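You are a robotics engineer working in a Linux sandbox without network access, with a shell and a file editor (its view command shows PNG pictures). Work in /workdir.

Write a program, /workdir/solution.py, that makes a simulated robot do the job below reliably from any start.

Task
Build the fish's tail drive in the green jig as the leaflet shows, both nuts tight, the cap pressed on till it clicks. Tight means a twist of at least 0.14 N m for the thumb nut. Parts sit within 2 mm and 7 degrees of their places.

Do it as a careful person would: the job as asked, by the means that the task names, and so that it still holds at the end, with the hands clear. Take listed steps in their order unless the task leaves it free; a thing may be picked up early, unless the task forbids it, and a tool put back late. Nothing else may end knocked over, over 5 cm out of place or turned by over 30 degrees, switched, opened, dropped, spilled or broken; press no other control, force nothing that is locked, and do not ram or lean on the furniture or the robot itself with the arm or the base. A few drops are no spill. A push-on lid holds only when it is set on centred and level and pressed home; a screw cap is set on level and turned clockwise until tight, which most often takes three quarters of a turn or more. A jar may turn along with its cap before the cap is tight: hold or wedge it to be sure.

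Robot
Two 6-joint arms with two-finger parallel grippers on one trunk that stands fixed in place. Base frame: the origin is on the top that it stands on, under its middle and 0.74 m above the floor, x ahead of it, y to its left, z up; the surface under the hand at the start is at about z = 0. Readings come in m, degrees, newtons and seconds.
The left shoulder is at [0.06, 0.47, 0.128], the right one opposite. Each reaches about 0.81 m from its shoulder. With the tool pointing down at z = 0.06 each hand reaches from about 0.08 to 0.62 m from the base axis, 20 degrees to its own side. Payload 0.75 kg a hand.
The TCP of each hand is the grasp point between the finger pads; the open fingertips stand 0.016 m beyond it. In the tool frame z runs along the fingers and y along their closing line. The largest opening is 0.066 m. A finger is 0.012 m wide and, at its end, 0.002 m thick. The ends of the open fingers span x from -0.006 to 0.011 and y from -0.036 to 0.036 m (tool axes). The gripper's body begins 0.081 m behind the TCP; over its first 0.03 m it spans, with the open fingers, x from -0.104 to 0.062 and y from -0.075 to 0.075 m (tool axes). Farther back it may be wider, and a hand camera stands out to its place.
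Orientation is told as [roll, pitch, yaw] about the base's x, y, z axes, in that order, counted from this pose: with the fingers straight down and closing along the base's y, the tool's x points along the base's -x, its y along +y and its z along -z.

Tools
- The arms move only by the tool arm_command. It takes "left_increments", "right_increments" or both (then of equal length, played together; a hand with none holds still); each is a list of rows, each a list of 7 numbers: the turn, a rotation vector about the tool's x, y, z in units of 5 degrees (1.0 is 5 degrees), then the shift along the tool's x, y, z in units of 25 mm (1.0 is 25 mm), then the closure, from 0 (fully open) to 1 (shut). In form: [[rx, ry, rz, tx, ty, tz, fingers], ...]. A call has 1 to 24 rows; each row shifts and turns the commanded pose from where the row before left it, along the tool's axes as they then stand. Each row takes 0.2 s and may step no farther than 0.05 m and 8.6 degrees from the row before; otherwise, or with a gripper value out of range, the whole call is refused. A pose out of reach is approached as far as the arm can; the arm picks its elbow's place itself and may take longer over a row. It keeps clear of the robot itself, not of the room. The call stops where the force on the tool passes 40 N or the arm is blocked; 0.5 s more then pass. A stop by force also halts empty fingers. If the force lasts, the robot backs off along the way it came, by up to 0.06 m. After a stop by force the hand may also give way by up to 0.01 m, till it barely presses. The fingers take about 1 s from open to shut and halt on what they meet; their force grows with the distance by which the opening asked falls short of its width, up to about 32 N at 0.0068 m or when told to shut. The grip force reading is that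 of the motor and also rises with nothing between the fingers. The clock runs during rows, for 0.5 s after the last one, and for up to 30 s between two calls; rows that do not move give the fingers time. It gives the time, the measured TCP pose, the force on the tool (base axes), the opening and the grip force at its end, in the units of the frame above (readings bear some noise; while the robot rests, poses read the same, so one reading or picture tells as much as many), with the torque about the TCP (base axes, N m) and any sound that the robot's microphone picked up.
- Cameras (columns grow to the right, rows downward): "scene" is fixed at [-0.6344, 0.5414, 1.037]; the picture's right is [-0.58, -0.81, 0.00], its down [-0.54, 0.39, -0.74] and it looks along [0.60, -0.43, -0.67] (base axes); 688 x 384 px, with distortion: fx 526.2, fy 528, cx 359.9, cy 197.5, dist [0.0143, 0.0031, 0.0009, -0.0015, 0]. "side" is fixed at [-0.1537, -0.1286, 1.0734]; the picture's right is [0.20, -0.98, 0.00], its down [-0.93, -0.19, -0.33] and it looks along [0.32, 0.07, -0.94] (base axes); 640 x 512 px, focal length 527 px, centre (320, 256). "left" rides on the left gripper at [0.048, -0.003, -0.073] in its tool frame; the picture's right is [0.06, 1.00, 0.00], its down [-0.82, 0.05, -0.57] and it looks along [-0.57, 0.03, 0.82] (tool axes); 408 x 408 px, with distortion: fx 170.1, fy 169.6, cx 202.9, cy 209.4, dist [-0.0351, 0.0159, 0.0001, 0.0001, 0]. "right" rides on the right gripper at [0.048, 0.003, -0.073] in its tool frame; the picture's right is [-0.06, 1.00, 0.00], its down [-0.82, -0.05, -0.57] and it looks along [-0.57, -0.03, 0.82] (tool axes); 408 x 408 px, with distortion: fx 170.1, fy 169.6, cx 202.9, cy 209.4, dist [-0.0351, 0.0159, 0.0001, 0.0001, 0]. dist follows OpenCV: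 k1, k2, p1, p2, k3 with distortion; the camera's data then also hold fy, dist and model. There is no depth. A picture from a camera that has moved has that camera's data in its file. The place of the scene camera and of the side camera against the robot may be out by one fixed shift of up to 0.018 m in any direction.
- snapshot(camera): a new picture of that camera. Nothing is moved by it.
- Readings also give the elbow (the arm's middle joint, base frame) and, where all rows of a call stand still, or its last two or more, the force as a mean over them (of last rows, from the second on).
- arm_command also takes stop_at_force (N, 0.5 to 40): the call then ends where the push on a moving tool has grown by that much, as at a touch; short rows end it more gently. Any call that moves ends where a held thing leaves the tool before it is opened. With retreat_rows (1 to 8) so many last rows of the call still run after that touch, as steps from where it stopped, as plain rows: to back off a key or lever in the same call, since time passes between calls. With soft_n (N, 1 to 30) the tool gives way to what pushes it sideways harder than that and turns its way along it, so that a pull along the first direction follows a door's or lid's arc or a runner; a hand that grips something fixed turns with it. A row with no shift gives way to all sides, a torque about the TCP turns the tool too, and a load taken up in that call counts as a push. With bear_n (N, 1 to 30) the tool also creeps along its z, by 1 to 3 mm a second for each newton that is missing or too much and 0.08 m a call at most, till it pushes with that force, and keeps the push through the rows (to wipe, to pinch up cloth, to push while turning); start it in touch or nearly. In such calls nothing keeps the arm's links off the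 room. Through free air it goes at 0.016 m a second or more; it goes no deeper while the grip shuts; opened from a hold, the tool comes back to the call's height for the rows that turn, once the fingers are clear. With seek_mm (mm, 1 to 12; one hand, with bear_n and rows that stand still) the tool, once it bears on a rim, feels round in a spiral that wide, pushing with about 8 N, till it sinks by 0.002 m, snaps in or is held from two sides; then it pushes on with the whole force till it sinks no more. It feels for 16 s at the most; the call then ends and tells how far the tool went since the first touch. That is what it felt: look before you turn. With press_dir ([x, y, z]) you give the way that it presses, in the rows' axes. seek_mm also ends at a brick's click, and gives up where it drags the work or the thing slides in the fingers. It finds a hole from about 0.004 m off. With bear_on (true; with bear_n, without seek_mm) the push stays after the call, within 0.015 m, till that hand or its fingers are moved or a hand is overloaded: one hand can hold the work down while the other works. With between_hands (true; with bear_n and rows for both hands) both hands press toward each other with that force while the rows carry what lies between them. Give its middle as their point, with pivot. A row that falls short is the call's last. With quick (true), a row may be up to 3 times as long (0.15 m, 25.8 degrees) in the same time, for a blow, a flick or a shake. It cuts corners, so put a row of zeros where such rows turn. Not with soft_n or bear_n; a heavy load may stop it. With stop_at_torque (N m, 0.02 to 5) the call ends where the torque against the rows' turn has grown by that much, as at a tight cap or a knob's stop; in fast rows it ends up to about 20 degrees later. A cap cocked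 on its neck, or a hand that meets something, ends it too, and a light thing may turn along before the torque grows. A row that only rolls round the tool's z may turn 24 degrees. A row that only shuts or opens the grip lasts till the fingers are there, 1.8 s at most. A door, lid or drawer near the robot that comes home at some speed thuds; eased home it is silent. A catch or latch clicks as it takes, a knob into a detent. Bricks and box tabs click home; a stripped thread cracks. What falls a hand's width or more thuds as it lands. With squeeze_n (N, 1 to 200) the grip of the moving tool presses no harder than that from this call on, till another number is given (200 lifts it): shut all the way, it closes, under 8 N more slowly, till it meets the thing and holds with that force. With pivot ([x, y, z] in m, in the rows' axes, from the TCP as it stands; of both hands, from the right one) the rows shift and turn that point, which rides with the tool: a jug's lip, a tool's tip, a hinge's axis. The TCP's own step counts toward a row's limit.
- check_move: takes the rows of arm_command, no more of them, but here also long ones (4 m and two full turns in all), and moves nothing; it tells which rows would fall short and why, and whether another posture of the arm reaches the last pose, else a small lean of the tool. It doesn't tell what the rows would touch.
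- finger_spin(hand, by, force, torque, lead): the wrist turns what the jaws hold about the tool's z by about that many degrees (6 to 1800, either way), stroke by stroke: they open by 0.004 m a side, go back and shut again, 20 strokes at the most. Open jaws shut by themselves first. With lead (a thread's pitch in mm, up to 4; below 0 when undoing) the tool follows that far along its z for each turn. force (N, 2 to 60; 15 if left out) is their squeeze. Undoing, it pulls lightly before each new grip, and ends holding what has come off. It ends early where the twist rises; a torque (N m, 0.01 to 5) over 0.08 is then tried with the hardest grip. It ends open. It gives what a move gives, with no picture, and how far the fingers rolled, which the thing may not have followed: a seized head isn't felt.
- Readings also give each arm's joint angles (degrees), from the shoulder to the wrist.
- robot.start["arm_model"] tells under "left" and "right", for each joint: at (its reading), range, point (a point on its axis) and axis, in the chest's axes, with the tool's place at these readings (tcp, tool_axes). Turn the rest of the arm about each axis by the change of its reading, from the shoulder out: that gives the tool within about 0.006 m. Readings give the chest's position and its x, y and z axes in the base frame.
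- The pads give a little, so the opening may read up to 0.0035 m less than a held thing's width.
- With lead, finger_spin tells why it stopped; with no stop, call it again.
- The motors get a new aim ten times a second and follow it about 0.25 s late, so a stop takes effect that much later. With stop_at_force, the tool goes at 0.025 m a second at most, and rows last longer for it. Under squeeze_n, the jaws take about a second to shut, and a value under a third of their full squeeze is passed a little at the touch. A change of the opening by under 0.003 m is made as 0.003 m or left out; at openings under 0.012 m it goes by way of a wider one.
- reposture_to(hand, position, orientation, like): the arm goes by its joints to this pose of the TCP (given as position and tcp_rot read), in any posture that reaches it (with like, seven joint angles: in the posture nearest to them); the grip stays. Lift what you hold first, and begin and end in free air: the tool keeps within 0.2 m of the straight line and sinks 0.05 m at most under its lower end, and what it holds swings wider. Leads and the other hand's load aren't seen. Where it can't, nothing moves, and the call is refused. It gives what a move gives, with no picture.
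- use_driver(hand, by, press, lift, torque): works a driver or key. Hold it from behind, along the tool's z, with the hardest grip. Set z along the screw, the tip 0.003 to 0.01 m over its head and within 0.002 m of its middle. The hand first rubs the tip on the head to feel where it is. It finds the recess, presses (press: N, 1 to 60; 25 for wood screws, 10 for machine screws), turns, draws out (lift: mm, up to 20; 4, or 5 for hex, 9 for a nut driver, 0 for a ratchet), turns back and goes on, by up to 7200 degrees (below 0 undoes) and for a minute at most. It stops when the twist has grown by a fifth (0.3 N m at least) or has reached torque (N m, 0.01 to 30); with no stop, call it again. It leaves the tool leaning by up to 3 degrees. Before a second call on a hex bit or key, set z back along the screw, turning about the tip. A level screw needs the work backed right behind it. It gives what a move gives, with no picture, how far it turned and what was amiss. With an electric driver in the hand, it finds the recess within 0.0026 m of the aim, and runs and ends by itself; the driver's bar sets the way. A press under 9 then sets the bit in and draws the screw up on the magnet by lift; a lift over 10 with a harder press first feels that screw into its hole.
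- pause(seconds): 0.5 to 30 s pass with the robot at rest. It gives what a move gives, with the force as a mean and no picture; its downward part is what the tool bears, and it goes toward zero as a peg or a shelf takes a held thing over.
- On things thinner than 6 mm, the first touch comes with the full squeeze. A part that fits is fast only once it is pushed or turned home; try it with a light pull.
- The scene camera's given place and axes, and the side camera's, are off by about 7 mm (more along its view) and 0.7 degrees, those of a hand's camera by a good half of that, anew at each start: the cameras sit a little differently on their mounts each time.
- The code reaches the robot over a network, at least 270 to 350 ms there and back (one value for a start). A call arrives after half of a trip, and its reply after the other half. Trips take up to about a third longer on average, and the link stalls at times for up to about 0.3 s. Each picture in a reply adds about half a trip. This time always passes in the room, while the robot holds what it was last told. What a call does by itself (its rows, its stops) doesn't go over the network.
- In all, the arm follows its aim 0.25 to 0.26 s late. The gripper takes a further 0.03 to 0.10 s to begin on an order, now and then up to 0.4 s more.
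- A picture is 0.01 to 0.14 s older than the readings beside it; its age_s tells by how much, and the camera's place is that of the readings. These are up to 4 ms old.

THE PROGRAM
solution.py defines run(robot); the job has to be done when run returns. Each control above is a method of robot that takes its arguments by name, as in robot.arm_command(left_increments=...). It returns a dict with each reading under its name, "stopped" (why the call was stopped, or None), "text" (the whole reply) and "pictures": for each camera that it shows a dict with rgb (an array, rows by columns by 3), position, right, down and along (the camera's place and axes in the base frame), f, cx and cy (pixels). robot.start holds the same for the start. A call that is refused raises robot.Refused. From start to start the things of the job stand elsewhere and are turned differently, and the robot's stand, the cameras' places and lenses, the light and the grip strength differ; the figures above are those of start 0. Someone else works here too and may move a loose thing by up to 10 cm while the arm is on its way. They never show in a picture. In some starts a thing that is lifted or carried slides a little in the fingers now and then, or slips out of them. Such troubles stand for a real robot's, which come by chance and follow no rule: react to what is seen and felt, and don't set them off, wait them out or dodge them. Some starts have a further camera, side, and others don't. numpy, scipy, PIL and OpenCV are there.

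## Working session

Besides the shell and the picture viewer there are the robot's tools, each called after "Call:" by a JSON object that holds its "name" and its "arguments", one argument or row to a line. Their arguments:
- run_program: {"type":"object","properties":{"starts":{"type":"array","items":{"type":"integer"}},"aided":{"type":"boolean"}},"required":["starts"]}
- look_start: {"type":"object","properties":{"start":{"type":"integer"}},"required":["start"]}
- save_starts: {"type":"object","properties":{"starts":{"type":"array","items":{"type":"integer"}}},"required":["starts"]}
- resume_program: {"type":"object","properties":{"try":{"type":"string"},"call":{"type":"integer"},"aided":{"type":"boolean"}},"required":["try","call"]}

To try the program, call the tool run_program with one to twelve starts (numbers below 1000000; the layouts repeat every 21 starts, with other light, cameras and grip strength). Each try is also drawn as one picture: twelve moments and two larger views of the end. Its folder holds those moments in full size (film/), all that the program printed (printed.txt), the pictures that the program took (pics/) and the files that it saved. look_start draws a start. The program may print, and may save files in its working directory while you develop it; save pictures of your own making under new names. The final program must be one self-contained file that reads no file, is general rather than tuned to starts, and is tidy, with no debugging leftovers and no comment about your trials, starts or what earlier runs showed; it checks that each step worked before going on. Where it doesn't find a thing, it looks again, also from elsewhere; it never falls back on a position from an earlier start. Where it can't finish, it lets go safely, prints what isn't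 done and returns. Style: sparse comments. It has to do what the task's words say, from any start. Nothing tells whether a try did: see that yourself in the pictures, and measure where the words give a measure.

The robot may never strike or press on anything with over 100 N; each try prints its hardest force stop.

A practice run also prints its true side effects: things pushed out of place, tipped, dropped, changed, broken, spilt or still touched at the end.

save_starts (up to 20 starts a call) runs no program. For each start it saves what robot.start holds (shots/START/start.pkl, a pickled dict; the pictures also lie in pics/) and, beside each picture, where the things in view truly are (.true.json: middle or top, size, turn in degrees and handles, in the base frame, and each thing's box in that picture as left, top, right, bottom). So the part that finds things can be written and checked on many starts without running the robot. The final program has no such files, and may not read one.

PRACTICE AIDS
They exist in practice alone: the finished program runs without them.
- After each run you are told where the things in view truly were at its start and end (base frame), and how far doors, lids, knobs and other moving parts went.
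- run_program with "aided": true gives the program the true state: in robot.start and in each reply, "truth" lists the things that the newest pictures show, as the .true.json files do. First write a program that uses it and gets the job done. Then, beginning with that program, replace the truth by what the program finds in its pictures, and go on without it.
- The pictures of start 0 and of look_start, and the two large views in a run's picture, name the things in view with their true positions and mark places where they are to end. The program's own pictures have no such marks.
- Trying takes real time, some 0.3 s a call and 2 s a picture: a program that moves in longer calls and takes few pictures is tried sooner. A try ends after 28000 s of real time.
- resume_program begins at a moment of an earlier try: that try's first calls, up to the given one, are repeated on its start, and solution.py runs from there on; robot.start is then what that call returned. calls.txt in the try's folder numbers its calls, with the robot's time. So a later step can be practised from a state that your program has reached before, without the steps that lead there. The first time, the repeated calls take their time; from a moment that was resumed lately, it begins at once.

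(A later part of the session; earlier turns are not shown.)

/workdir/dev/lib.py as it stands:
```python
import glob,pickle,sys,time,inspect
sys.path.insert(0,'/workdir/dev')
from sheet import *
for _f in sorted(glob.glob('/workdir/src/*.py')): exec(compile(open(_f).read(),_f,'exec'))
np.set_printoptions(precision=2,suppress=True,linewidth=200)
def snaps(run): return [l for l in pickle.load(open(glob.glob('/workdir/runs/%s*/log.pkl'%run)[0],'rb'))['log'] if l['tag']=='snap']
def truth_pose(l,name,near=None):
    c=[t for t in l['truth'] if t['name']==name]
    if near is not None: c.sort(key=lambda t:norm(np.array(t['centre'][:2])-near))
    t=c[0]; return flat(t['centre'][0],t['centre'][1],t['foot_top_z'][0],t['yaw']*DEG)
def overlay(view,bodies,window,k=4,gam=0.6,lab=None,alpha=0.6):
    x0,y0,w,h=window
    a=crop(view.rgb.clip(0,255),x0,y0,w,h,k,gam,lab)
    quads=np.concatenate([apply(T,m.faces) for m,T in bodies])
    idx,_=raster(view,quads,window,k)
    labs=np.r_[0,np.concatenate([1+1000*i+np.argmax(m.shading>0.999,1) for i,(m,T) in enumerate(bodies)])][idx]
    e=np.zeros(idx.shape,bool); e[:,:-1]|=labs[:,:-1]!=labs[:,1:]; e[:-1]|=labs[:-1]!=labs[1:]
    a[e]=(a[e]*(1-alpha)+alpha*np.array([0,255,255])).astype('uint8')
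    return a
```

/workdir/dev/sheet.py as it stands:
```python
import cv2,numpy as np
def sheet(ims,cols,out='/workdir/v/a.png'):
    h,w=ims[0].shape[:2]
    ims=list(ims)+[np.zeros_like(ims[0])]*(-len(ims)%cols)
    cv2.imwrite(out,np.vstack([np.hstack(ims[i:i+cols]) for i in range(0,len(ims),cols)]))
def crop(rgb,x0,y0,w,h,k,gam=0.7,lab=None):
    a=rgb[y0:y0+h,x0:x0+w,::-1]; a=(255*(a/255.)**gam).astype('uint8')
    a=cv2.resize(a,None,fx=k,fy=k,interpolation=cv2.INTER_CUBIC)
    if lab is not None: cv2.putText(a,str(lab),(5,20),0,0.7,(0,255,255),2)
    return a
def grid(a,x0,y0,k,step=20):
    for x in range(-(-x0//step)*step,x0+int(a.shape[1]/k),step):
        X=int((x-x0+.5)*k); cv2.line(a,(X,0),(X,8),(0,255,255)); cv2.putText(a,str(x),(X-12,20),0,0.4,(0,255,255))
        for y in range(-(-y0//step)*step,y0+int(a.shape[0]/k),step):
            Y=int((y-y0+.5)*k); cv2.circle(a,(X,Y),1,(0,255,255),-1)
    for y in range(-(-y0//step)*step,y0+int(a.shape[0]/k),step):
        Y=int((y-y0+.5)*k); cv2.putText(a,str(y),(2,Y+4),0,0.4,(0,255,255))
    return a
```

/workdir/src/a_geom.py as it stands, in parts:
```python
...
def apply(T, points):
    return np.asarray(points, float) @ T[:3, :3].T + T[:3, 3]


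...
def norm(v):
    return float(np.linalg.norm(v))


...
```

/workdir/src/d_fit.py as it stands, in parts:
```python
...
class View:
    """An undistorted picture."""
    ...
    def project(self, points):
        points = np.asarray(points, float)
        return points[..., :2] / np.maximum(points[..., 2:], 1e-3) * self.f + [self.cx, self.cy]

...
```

View /workdir/v/a.png

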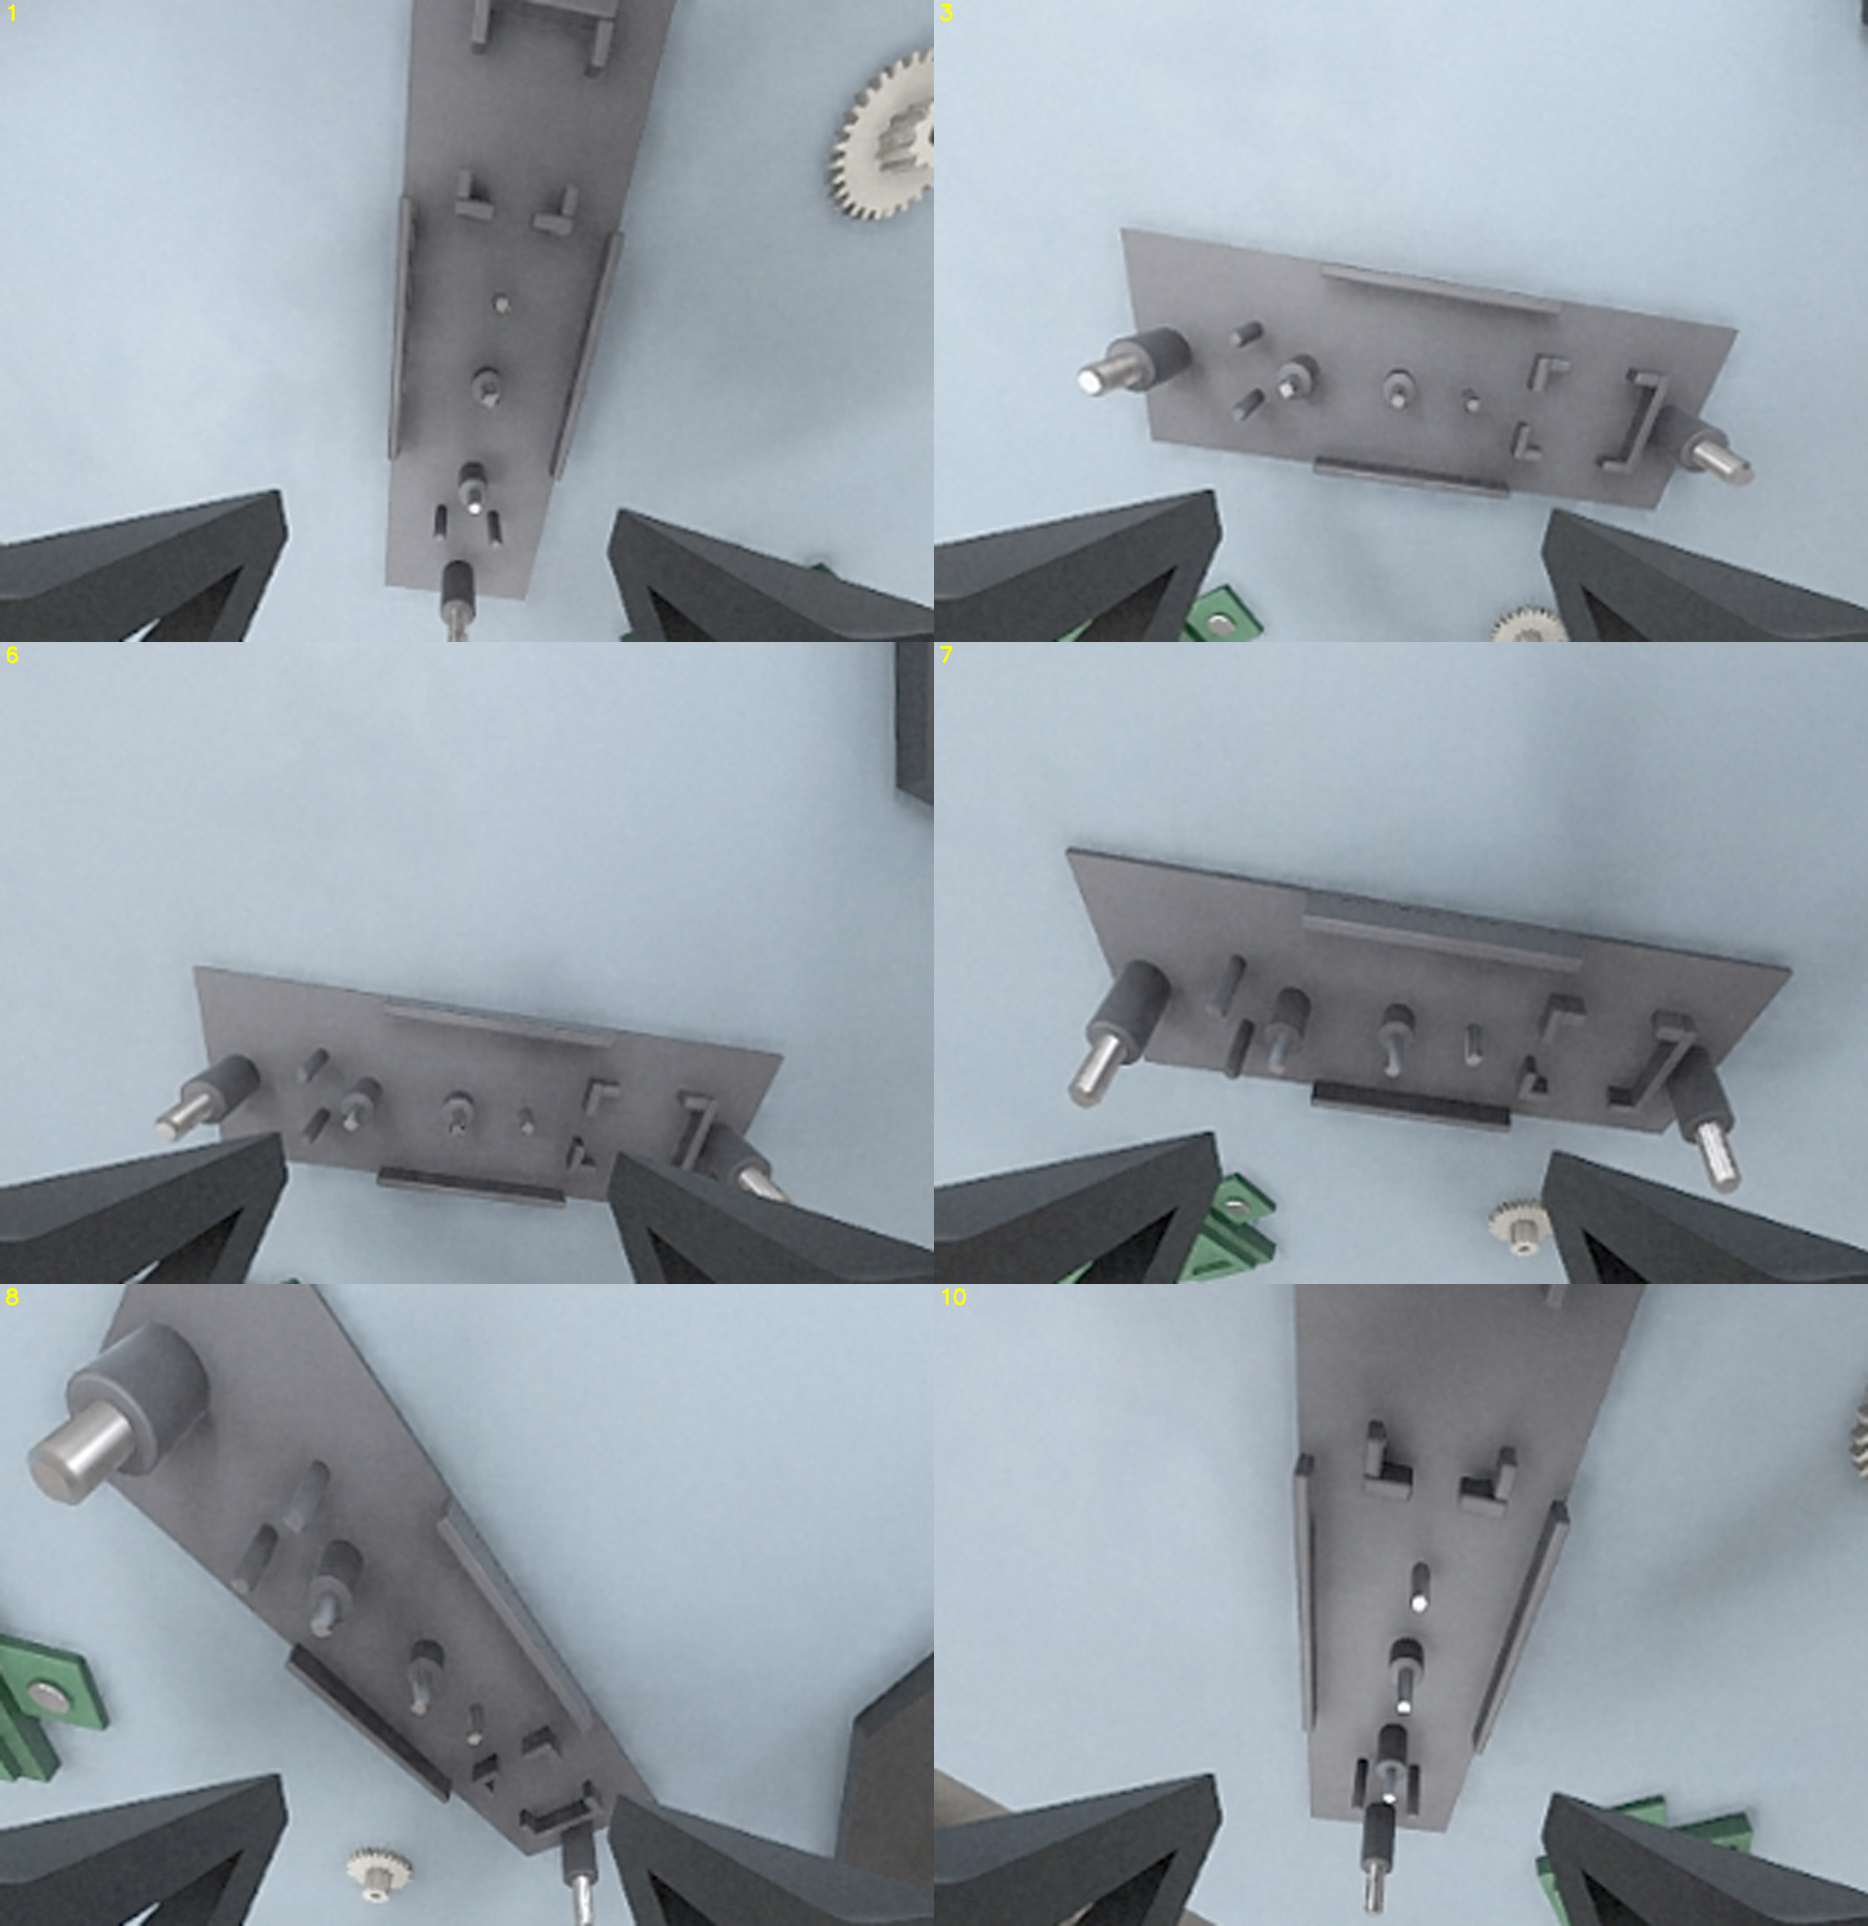

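```bash
cd /workdir; ls shots/0 shots/0/pics; cat shots/0/pics/*left*.true.json | head -c 700; cat > dev/t7.py <<'E'
exec(open('/workdir/dev/lib.py').read())
import json,collections
pts=collections.defaultdict(list); tabs=[]
for n in range(40):
    try: st=pickle.load(open('/workdir/shots/%d/start.pkl'%n,'rb'))
    except Exception: continue
    for h in ('left','right'):
        rgb=cv2.GaussianBlur(st['pictures'][h]['rgb'].astype(np.float32),(0,0),0.8)
        tr=json.load(open(glob.glob('/workdir/shots/%d/pics/*%s*.true.json'%(n,h))[0]))
        if isinstance(tr,dict): tr=[v for v in tr.values() if isinstance(v,list)][0]
        L=np.log(rgb+8); c1=L[...,0]-L[...,2]; c2=L[...,1]-(L[...,0]+L[...,2])/2
        ok=(rgb[...,1]>45)&(c1<0.0)&(np.abs(c2)<0.12); ok[170:]=False
        if ok.sum()<5000: print('few',n,h,ok.sum(),np.median(c1[:60])); continue
        t=np.median(L[ok],0); tabs.append((np.exp(t[1])-8,t[0]-t[2],t[1]-(t[0]+t[2])/2)); L=L-t
        F=np.dstack([L[...,0]-L[...,2],L[...,1]-(L[...,0]+L[...,2])/2,L[...,1]])
        pts['table'].append(F[ok][::200])
        for e in tr:
            b=e.get('box')
            if isinstance(b,dict): b=b.get(h)
            if not b or e['name']=='leaflet' or b[3]>200: continue
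            x0,y0,x1,y1=[int(v) for v in b]; f=F[max(y0,0):y1,max(x0,0):x1].reshape(-1,3)
            if len(f)<30: continue
            d=np.hypot(f[:,0],2*f[:,1])+0.3*np.abs(f[:,2]); f=f[d>np.percentile(d,70)]
            pts[e['name']].append(f[np.random.randint(len(f),size=60)])
tabs=np.array(tabs); print(np.percentile(tabs,[0,5,50,95,100],axis=0))
for k,v in pts.items():
    v=np.concatenate(v); print('%-14s'%k,len(v)//60,*[np.percentile(v[:,i],[3,20,50,80,97]) for i in range(3)])
E
python dev/t7.py
```

```text
shots/0:
pics
start.pkl

shots/0/pics:
000_left.json
000_left.png
000_left.true.json
000_right.json
000_right.png
000_right.true.json
000_scene.json
000_scene.png
000_scene.true.json
000_side.json
000_side.png
000_side.true.json
{"time_s": 0.0, "things": [{"name": "drive chassis", "centre": [0.263, 0.366, 0.024], "size": [0.16, 0.052, 0.047], "yaw": 28.0, "tilt": 0, "foot_top_z": [0.0, 0.047], "box": [398, 113, 416, 181]}, {"name": "drive motor", "centre": [0.198, 0.101, 0.008], "size": [0.039, 0.02, 0.015], "yaw": 156.0, "tilt": 0, "foot_top_z": [0.0, 0.015], "box": [265, 42, 294, 83]}, {"name": "crown gear", "centre": [0.142, 0.118, 0.008], "size": [0.023, 0.023, 0.016], "yaw": 126.0, "tilt": 0, "foot_top_z": [0.0, 0.016], "box": [297, -4, 324, 17]}, {"name": "middle gear", "centre": [0.042, 0.198, 0.008], "size": [0.027, 0.027, 0.015], "yaw": -156.0, "tilt": 0, "foot_top_z": [0.0, 0.015]}, {"name": "sector gear",few 17 right 1212 0.026122332
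few 34 left 4782 0.040450096
[[ 87.27  -0.2   -0.01]
 [107.84  -0.18   0.01]
 [137.98  -0.09   0.03]
 [180.53  -0.01   0.05]
 [193.49  -0.01   0.06]]
table          323 [-0.02 -0.01  0.    0.01  0.03] [-0.01 -0.   -0.    0.    0.01] [-0.28 -0.08 -0.    0.05  0.11]
drive chassis  31 [0.04 0.12 0.15 0.16 0.19] [-0.06 -0.04 -0.04 -0.03 -0.  ] [-1.43 -1.   -0.73 -0.56 -0.43]
drive motor    24 [0.03 0.16 0.32 0.69 1.14] [-0.46 -0.27 -0.06  0.    0.1 ] [-1.39 -0.97 -0.48 -0.07  0.45]
crown gear     30 [0.22 0.26 0.28 0.3  0.32] [-0.    0.    0.01  0.01  0.02] [-0.41 -0.1   0.13  0.22  0.3 ]
sector gear    49 [0.65 0.93 1.1  1.25 1.42] [-0.52 -0.47 -0.42 -0.37 -0.25] [-1.52 -1.17 -0.96 -0.78 -0.39]
thumb nut      58 [0.35 0.9  1.08 1.21 1.51] [0.06 0.19 0.23 0.26 0.34] [-1.49 -0.8  -0.56 -0.13  0.48]
fin stand      41 [0.   0.7  0.98 1.6  2.12] [-0.14 -0.03  0.04  0.07  0.28] [-1.87 -0.96 -0.7  -0.38 -0.09]
tail fin       29 [0.45 0.89 1.41 1.74 2.24] [-0.14 -0.07  0.    0.12  0.32] [-1.8  -1.21 -0.79 -0.37 -0.17]
middle gear    18 [-0.99 -0.79 -0.65 -0.49 -0.37] [-0.08 -0.07 -0.05 -0.03  0.  ] [-1.19 -0.79 -0.65 -0.53 -0.36]
shaft cap      23 [-0.75 -0.66 -0.57 -0.49 -0.42] [-0.07 -0.06 -0.05 -0.04 -0.02] [-1.08 -0.69 -0.53 -0.44 -0.34]
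fin arm        32 [0.06 0.23 0.27 0.29 0.3 ] [-0.01 -0.    0.    0.01  0.12] [-0.68 -0.05  0.27  0.33  0.37]
gear bridge    3 [0.05 0.07 0.19 0.59 0.71] [-0.04 -0.02  0.01  0.04  0.05] [-1.74 -1.38 -1.18 -0.91 -0.29]
bridge rest    3 [0.14 0.41 0.59 0.67 0.71] [-0.03 -0.01  0.02  0.04  0.06] [-2.24 -1.29 -0.83 -0.41 -0.18]
```

```bash
cd /workdir; cat > dev/t3.py <<'E'
exec(open('/workdir/dev/lib.py').read())
A=snaps('004');B=snaps('007');C=snaps('008_start1/'[:-1]+'/../008_start1')
def c(l,name,near=None,n=80):
    t=[t for t in l['truth'] if t['name']==name]
    if near: t.sort(key=lambda t:norm(np.array(t['centre'][:2])-near))
    b=t[0]['box']; b=b[l['h']] if isinstance(b,dict) else b
    x,y=int((b[0]+b[2])/2-n/2),int((b[1]+b[3])/2-n/2)
    return crop(l['pic']['rgb'],max(x,0),max(y,0),n,n,400/n,0.7)
print(B[0]['truth'][0])
sheet([c(B[i],'drive motor') for i in (0,2,3,5,6)]+[c(B[7],'drive motor')]+[c(B[i],'crown gear',n=64) for i in (8,9,10)]+[c(A[9],'middle gear',n=64)]+[c(B[i],'sector gear') for i in range(16,26)],5)
E
python dev/t3.py
```

```text
{'name': 'drive chassis', 'centre': [0.125, 0.258, 0.024], 'size': [0.16, 0.052, 0.047], 'yaw': -125.0, 'tilt': 0, 'foot_top_z': [0.0, 0.047]}Traceback (most recent call last):
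  File "/workdir/dev/t3.py", line 10, in <module>
    sheet([c(B[i],'drive motor') for i in (0,2,3,5,6)]+[c(B[7],'drive motor')]+[c(B[i],'crown gear',n=64) for i in (8,9,10)]+[c(A[9],'middle gear',n=64)]+[c(B[i],'sector gear') for i in range(16,26)],5)
           ~^^^^^^^^^^^^^^^^^^^^
  File "/workdir/dev/t3.py", line 6, in c
    b=t[0]['box']; b=b[l['h']] if isinstance(b,dict) else b
      ~~~~^^^^^^^
KeyError: 'box'
```

```bash
cd /workdir; cat > dev/t3.py <<'E'
exec(open('/workdir/dev/lib.py').read())
A=snaps('004');B=snaps('007');C=snaps('008_start1/../008_start1/')
def c(l,name,near=None,n=90):
    t=[t for t in l['truth'] if t['name']==name]
    if near: t.sort(key=lambda t:norm(np.array(t['centre'][:2])-near))
    v=View(l['pic']); x,y=(v.project(apply(inv(v.given),t[0]['centre']))-n/2).astype(int)
    return crop(l['pic']['rgb'],max(x,0),max(y,0),n,n,400/n,0.7)
if __name__=='__main__':
  sheet([c(B[i],'drive motor') for i in (0,2,3,5,6)]+[c(B[7],'drive motor')]+[c(B[i],'crown gear',n=80) for i in (8,9,10)]+[c(A[9],'middle gear',n=80)]+[c(B[i],'sector gear') for i in range(16,26)],5)
E
python dev/t3.py
```

```text
Traceback (most recent call last):
  File "/workdir/dev/t3.py", line 2, in <module>
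    A=snaps('004');B=snaps('007');C=snaps('008_start1/../008_start1/')
                                    ~~~~~^^^^^^^^^^^^^^^^^^^^^^^^^^^^^
  File "<string>", line 6, in snaps
IndexError: list index out of range
```

View /workdir/v/a.png

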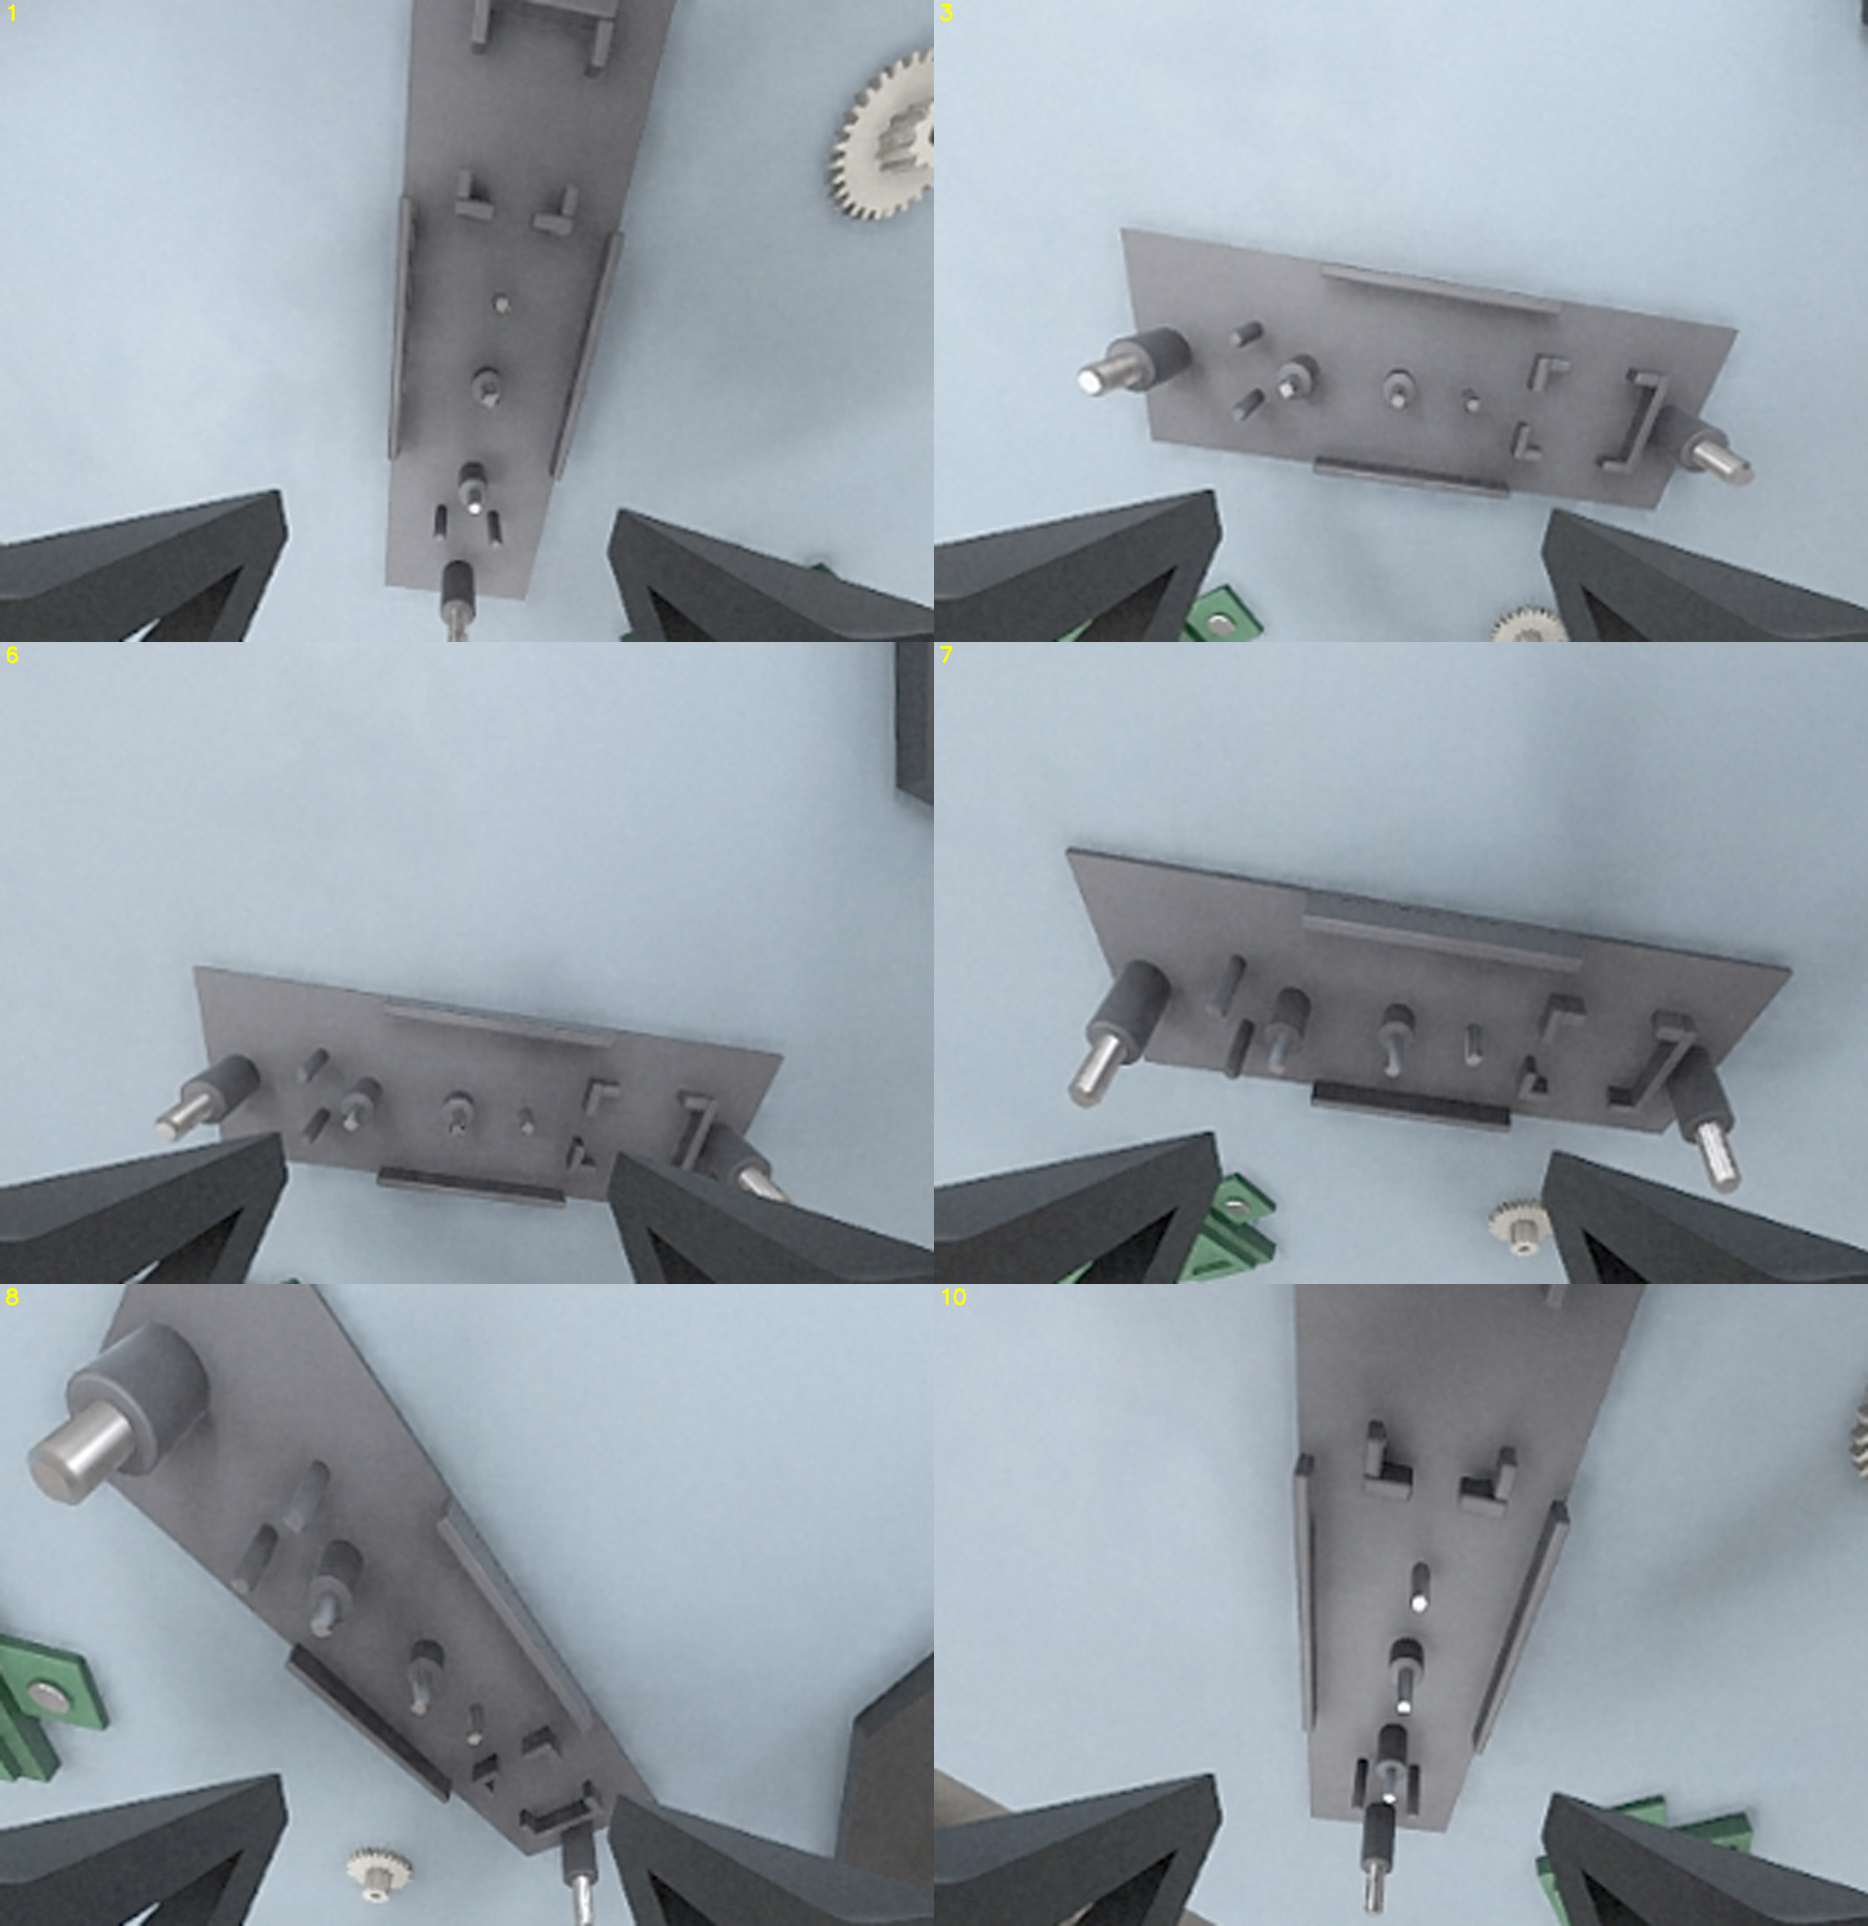

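```bash
cd /workdir; sed -i "s#def snaps(run): return \[l for l in pickle.load(open(glob.glob('/workdir/runs/%s\*/log.pkl'%run)\[0\]#def snaps(run): return [l for l in pickle.load(open(sorted(glob.glob('/workdir/runs/%s*/log.pkl'%run))[0]#" dev/lib.py; sed -i "s#008_start1/../008_start1/#008_start1#" dev/t3.py; python dev/t3.py && cp dev/t3.py dev/crops.py && echo ok
```

```text
ok
```

View /workdir/v/a.png

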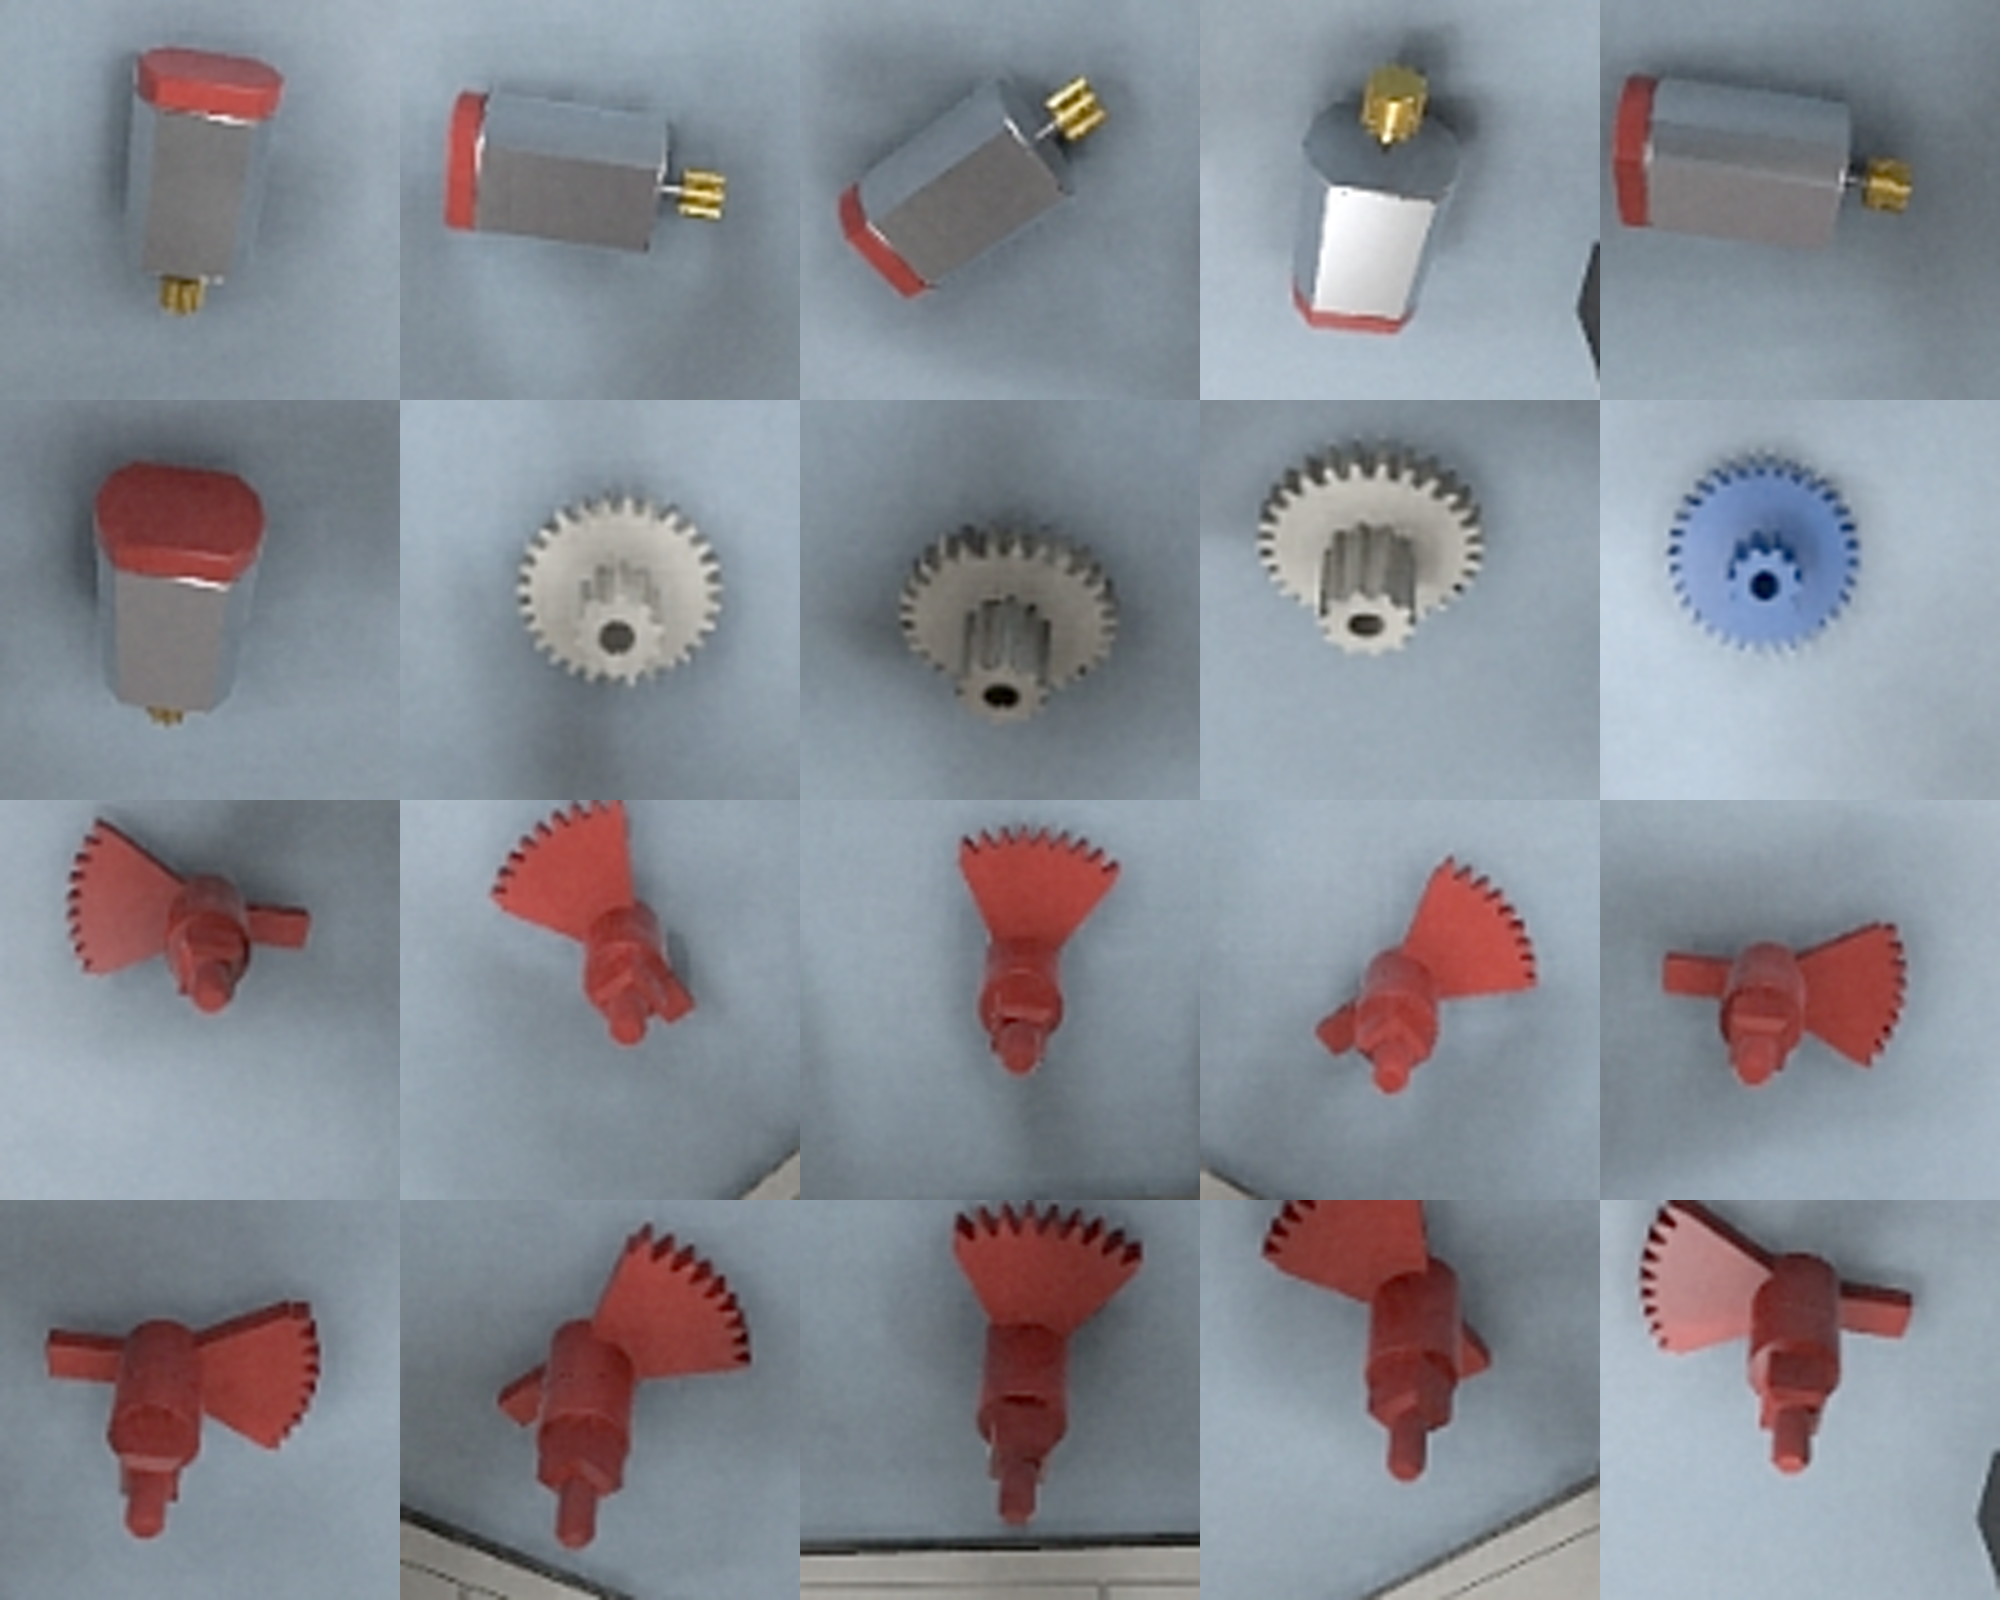

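```bash
cd /workdir; cat > dev/t3.py <<'E'
__name__='x'; exec(open('/workdir/dev/crops.py').read())
D=snaps('008_start15')
sheet([c(B[i],'thumb nut',(.254,.013),70) for i in (26,27,28)]+[c(C[i],'shaft cap',n=70) for i in (5,6)]+[c(C[i],'middle gear',n=80) for i in (2,3)]+[c(B[i],'fin arm',n=170) for i in (36,39,40)]+[c(D[i],'gear bridge',n=260) for i in range(9,14)],5)
E
python dev/t3.py
```

```text
(no output)
```

View /workdir/v/a.png

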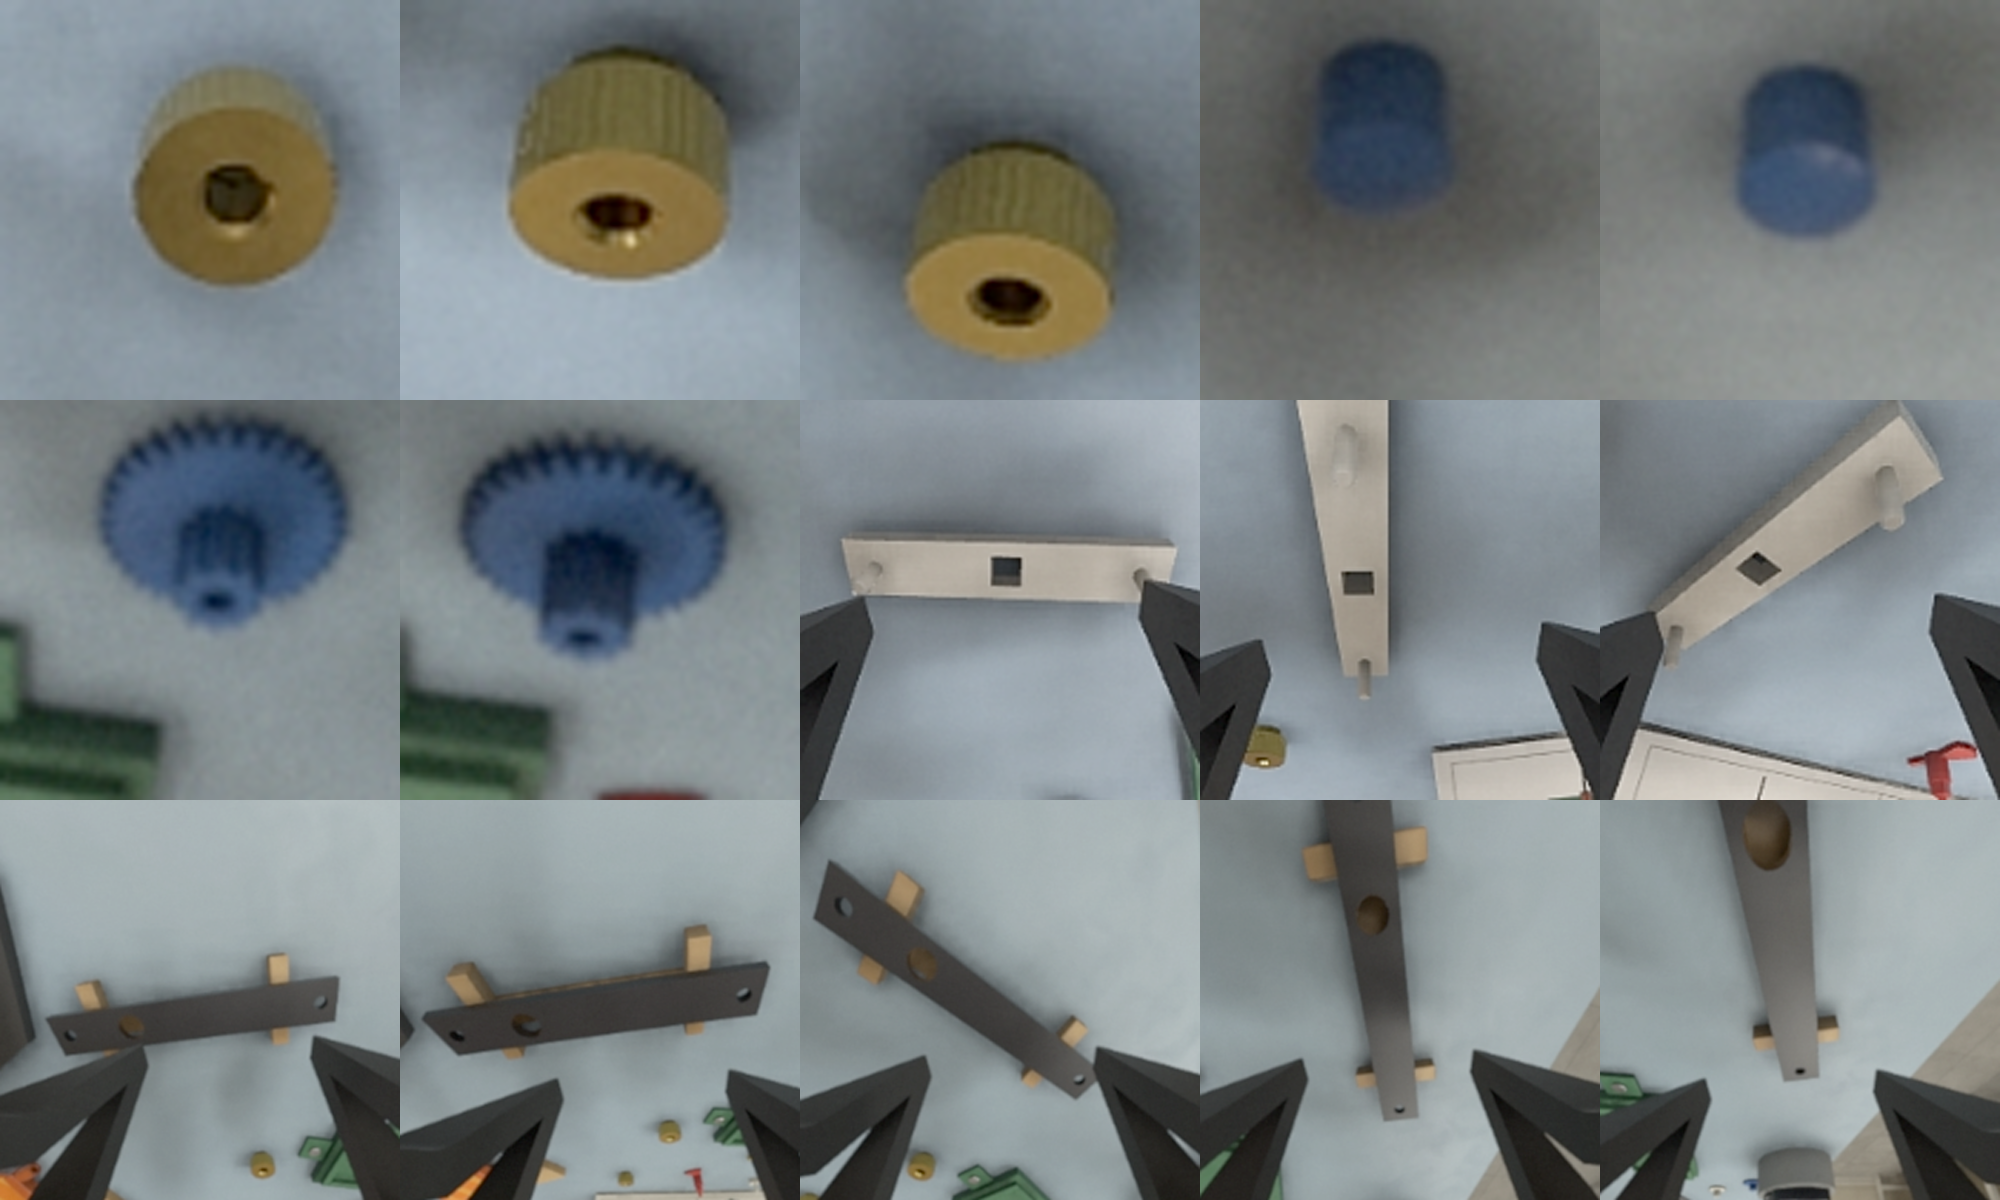

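```bash
cd /workdir; cat > dev/t3.py <<'E'
__name__='x'; exec(open('/workdir/dev/crops.py').read())
D=snaps('008_start15')
sheet([crop(View(l['pic']).rgb.clip(0,255),0,0,408,330,1.2,0.7,i) for i,l in [(i,C[i]) for i in (7,9,10,11,12,14)]+[(i,D[i]) for i in (1,3,4,6,7,8)]],4)
print([t for t in C[9]['truth'] if 'fin' in t['name']]); print([t for t in D[6]['truth'] if 'fin' in t['name'] or 'bridge' in t['name']])
E
python dev/t3.py
```

```text
[{'name': 'fin arm', 'centre': [0.201, -0.144, 0.011], 'size': [0.016, 0.09, 0.022], 'yaw': 87.0, 'tilt': 0, 'foot_top_z': [0.0, 0.022]}, {'name': 'tail fin', 'centre': [0.279, -0.271, 0.095], 'size': [0.012, 0.2, 0.165], 'yaw': 0.0, 'tilt': 0, 'foot_top_z': [0.012, 0.177]}, {'name': 'fin stand', 'centre': [0.279, -0.271, 0.012], 'size': [0.11, 0.06, 0.024], 'yaw': -90.0, 'tilt': 0, 'foot_top_z': [0.0, 0.024]}]
[{'name': 'gear bridge', 'centre': [0.065, -0.27, 0.015], 'size': [0.16, 0.024, 0.006], 'yaw': -71.0, 'tilt': 0, 'foot_top_z': [0.012, 0.018]}, {'name': 'fin arm', 'centre': [0.316, 0.022, 0.011], 'size': [0.016, 0.09, 0.022], 'yaw': -148.0, 'tilt': 0, 'foot_top_z': [0.0, 0.022]}, {'name': 'tail fin', 'centre': [0.314, -0.432, 0.017], 'size': [0.012, 0.2, 0.165], 'yaw': 28.0, 'tilt': 88, 'foot_top_z': [-0.011, 0.045]}, {'name': 'fin stand', 'centre': [0.317, -0.355, 0.012], 'size': [0.11, 0.06, 0.024], 'yaw': -50.0, 'tilt': 0, 'foot_top_z': [0.0, 0.024]}, {'name': 'bridge rest', 'centre': [0.066, -0.272, 0.006], 'size': [0.115, 0.05, 0.012], 'yaw': -71.0, 'tilt': 0, 'foot_top_z': [0.0, 0.012]}]
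```

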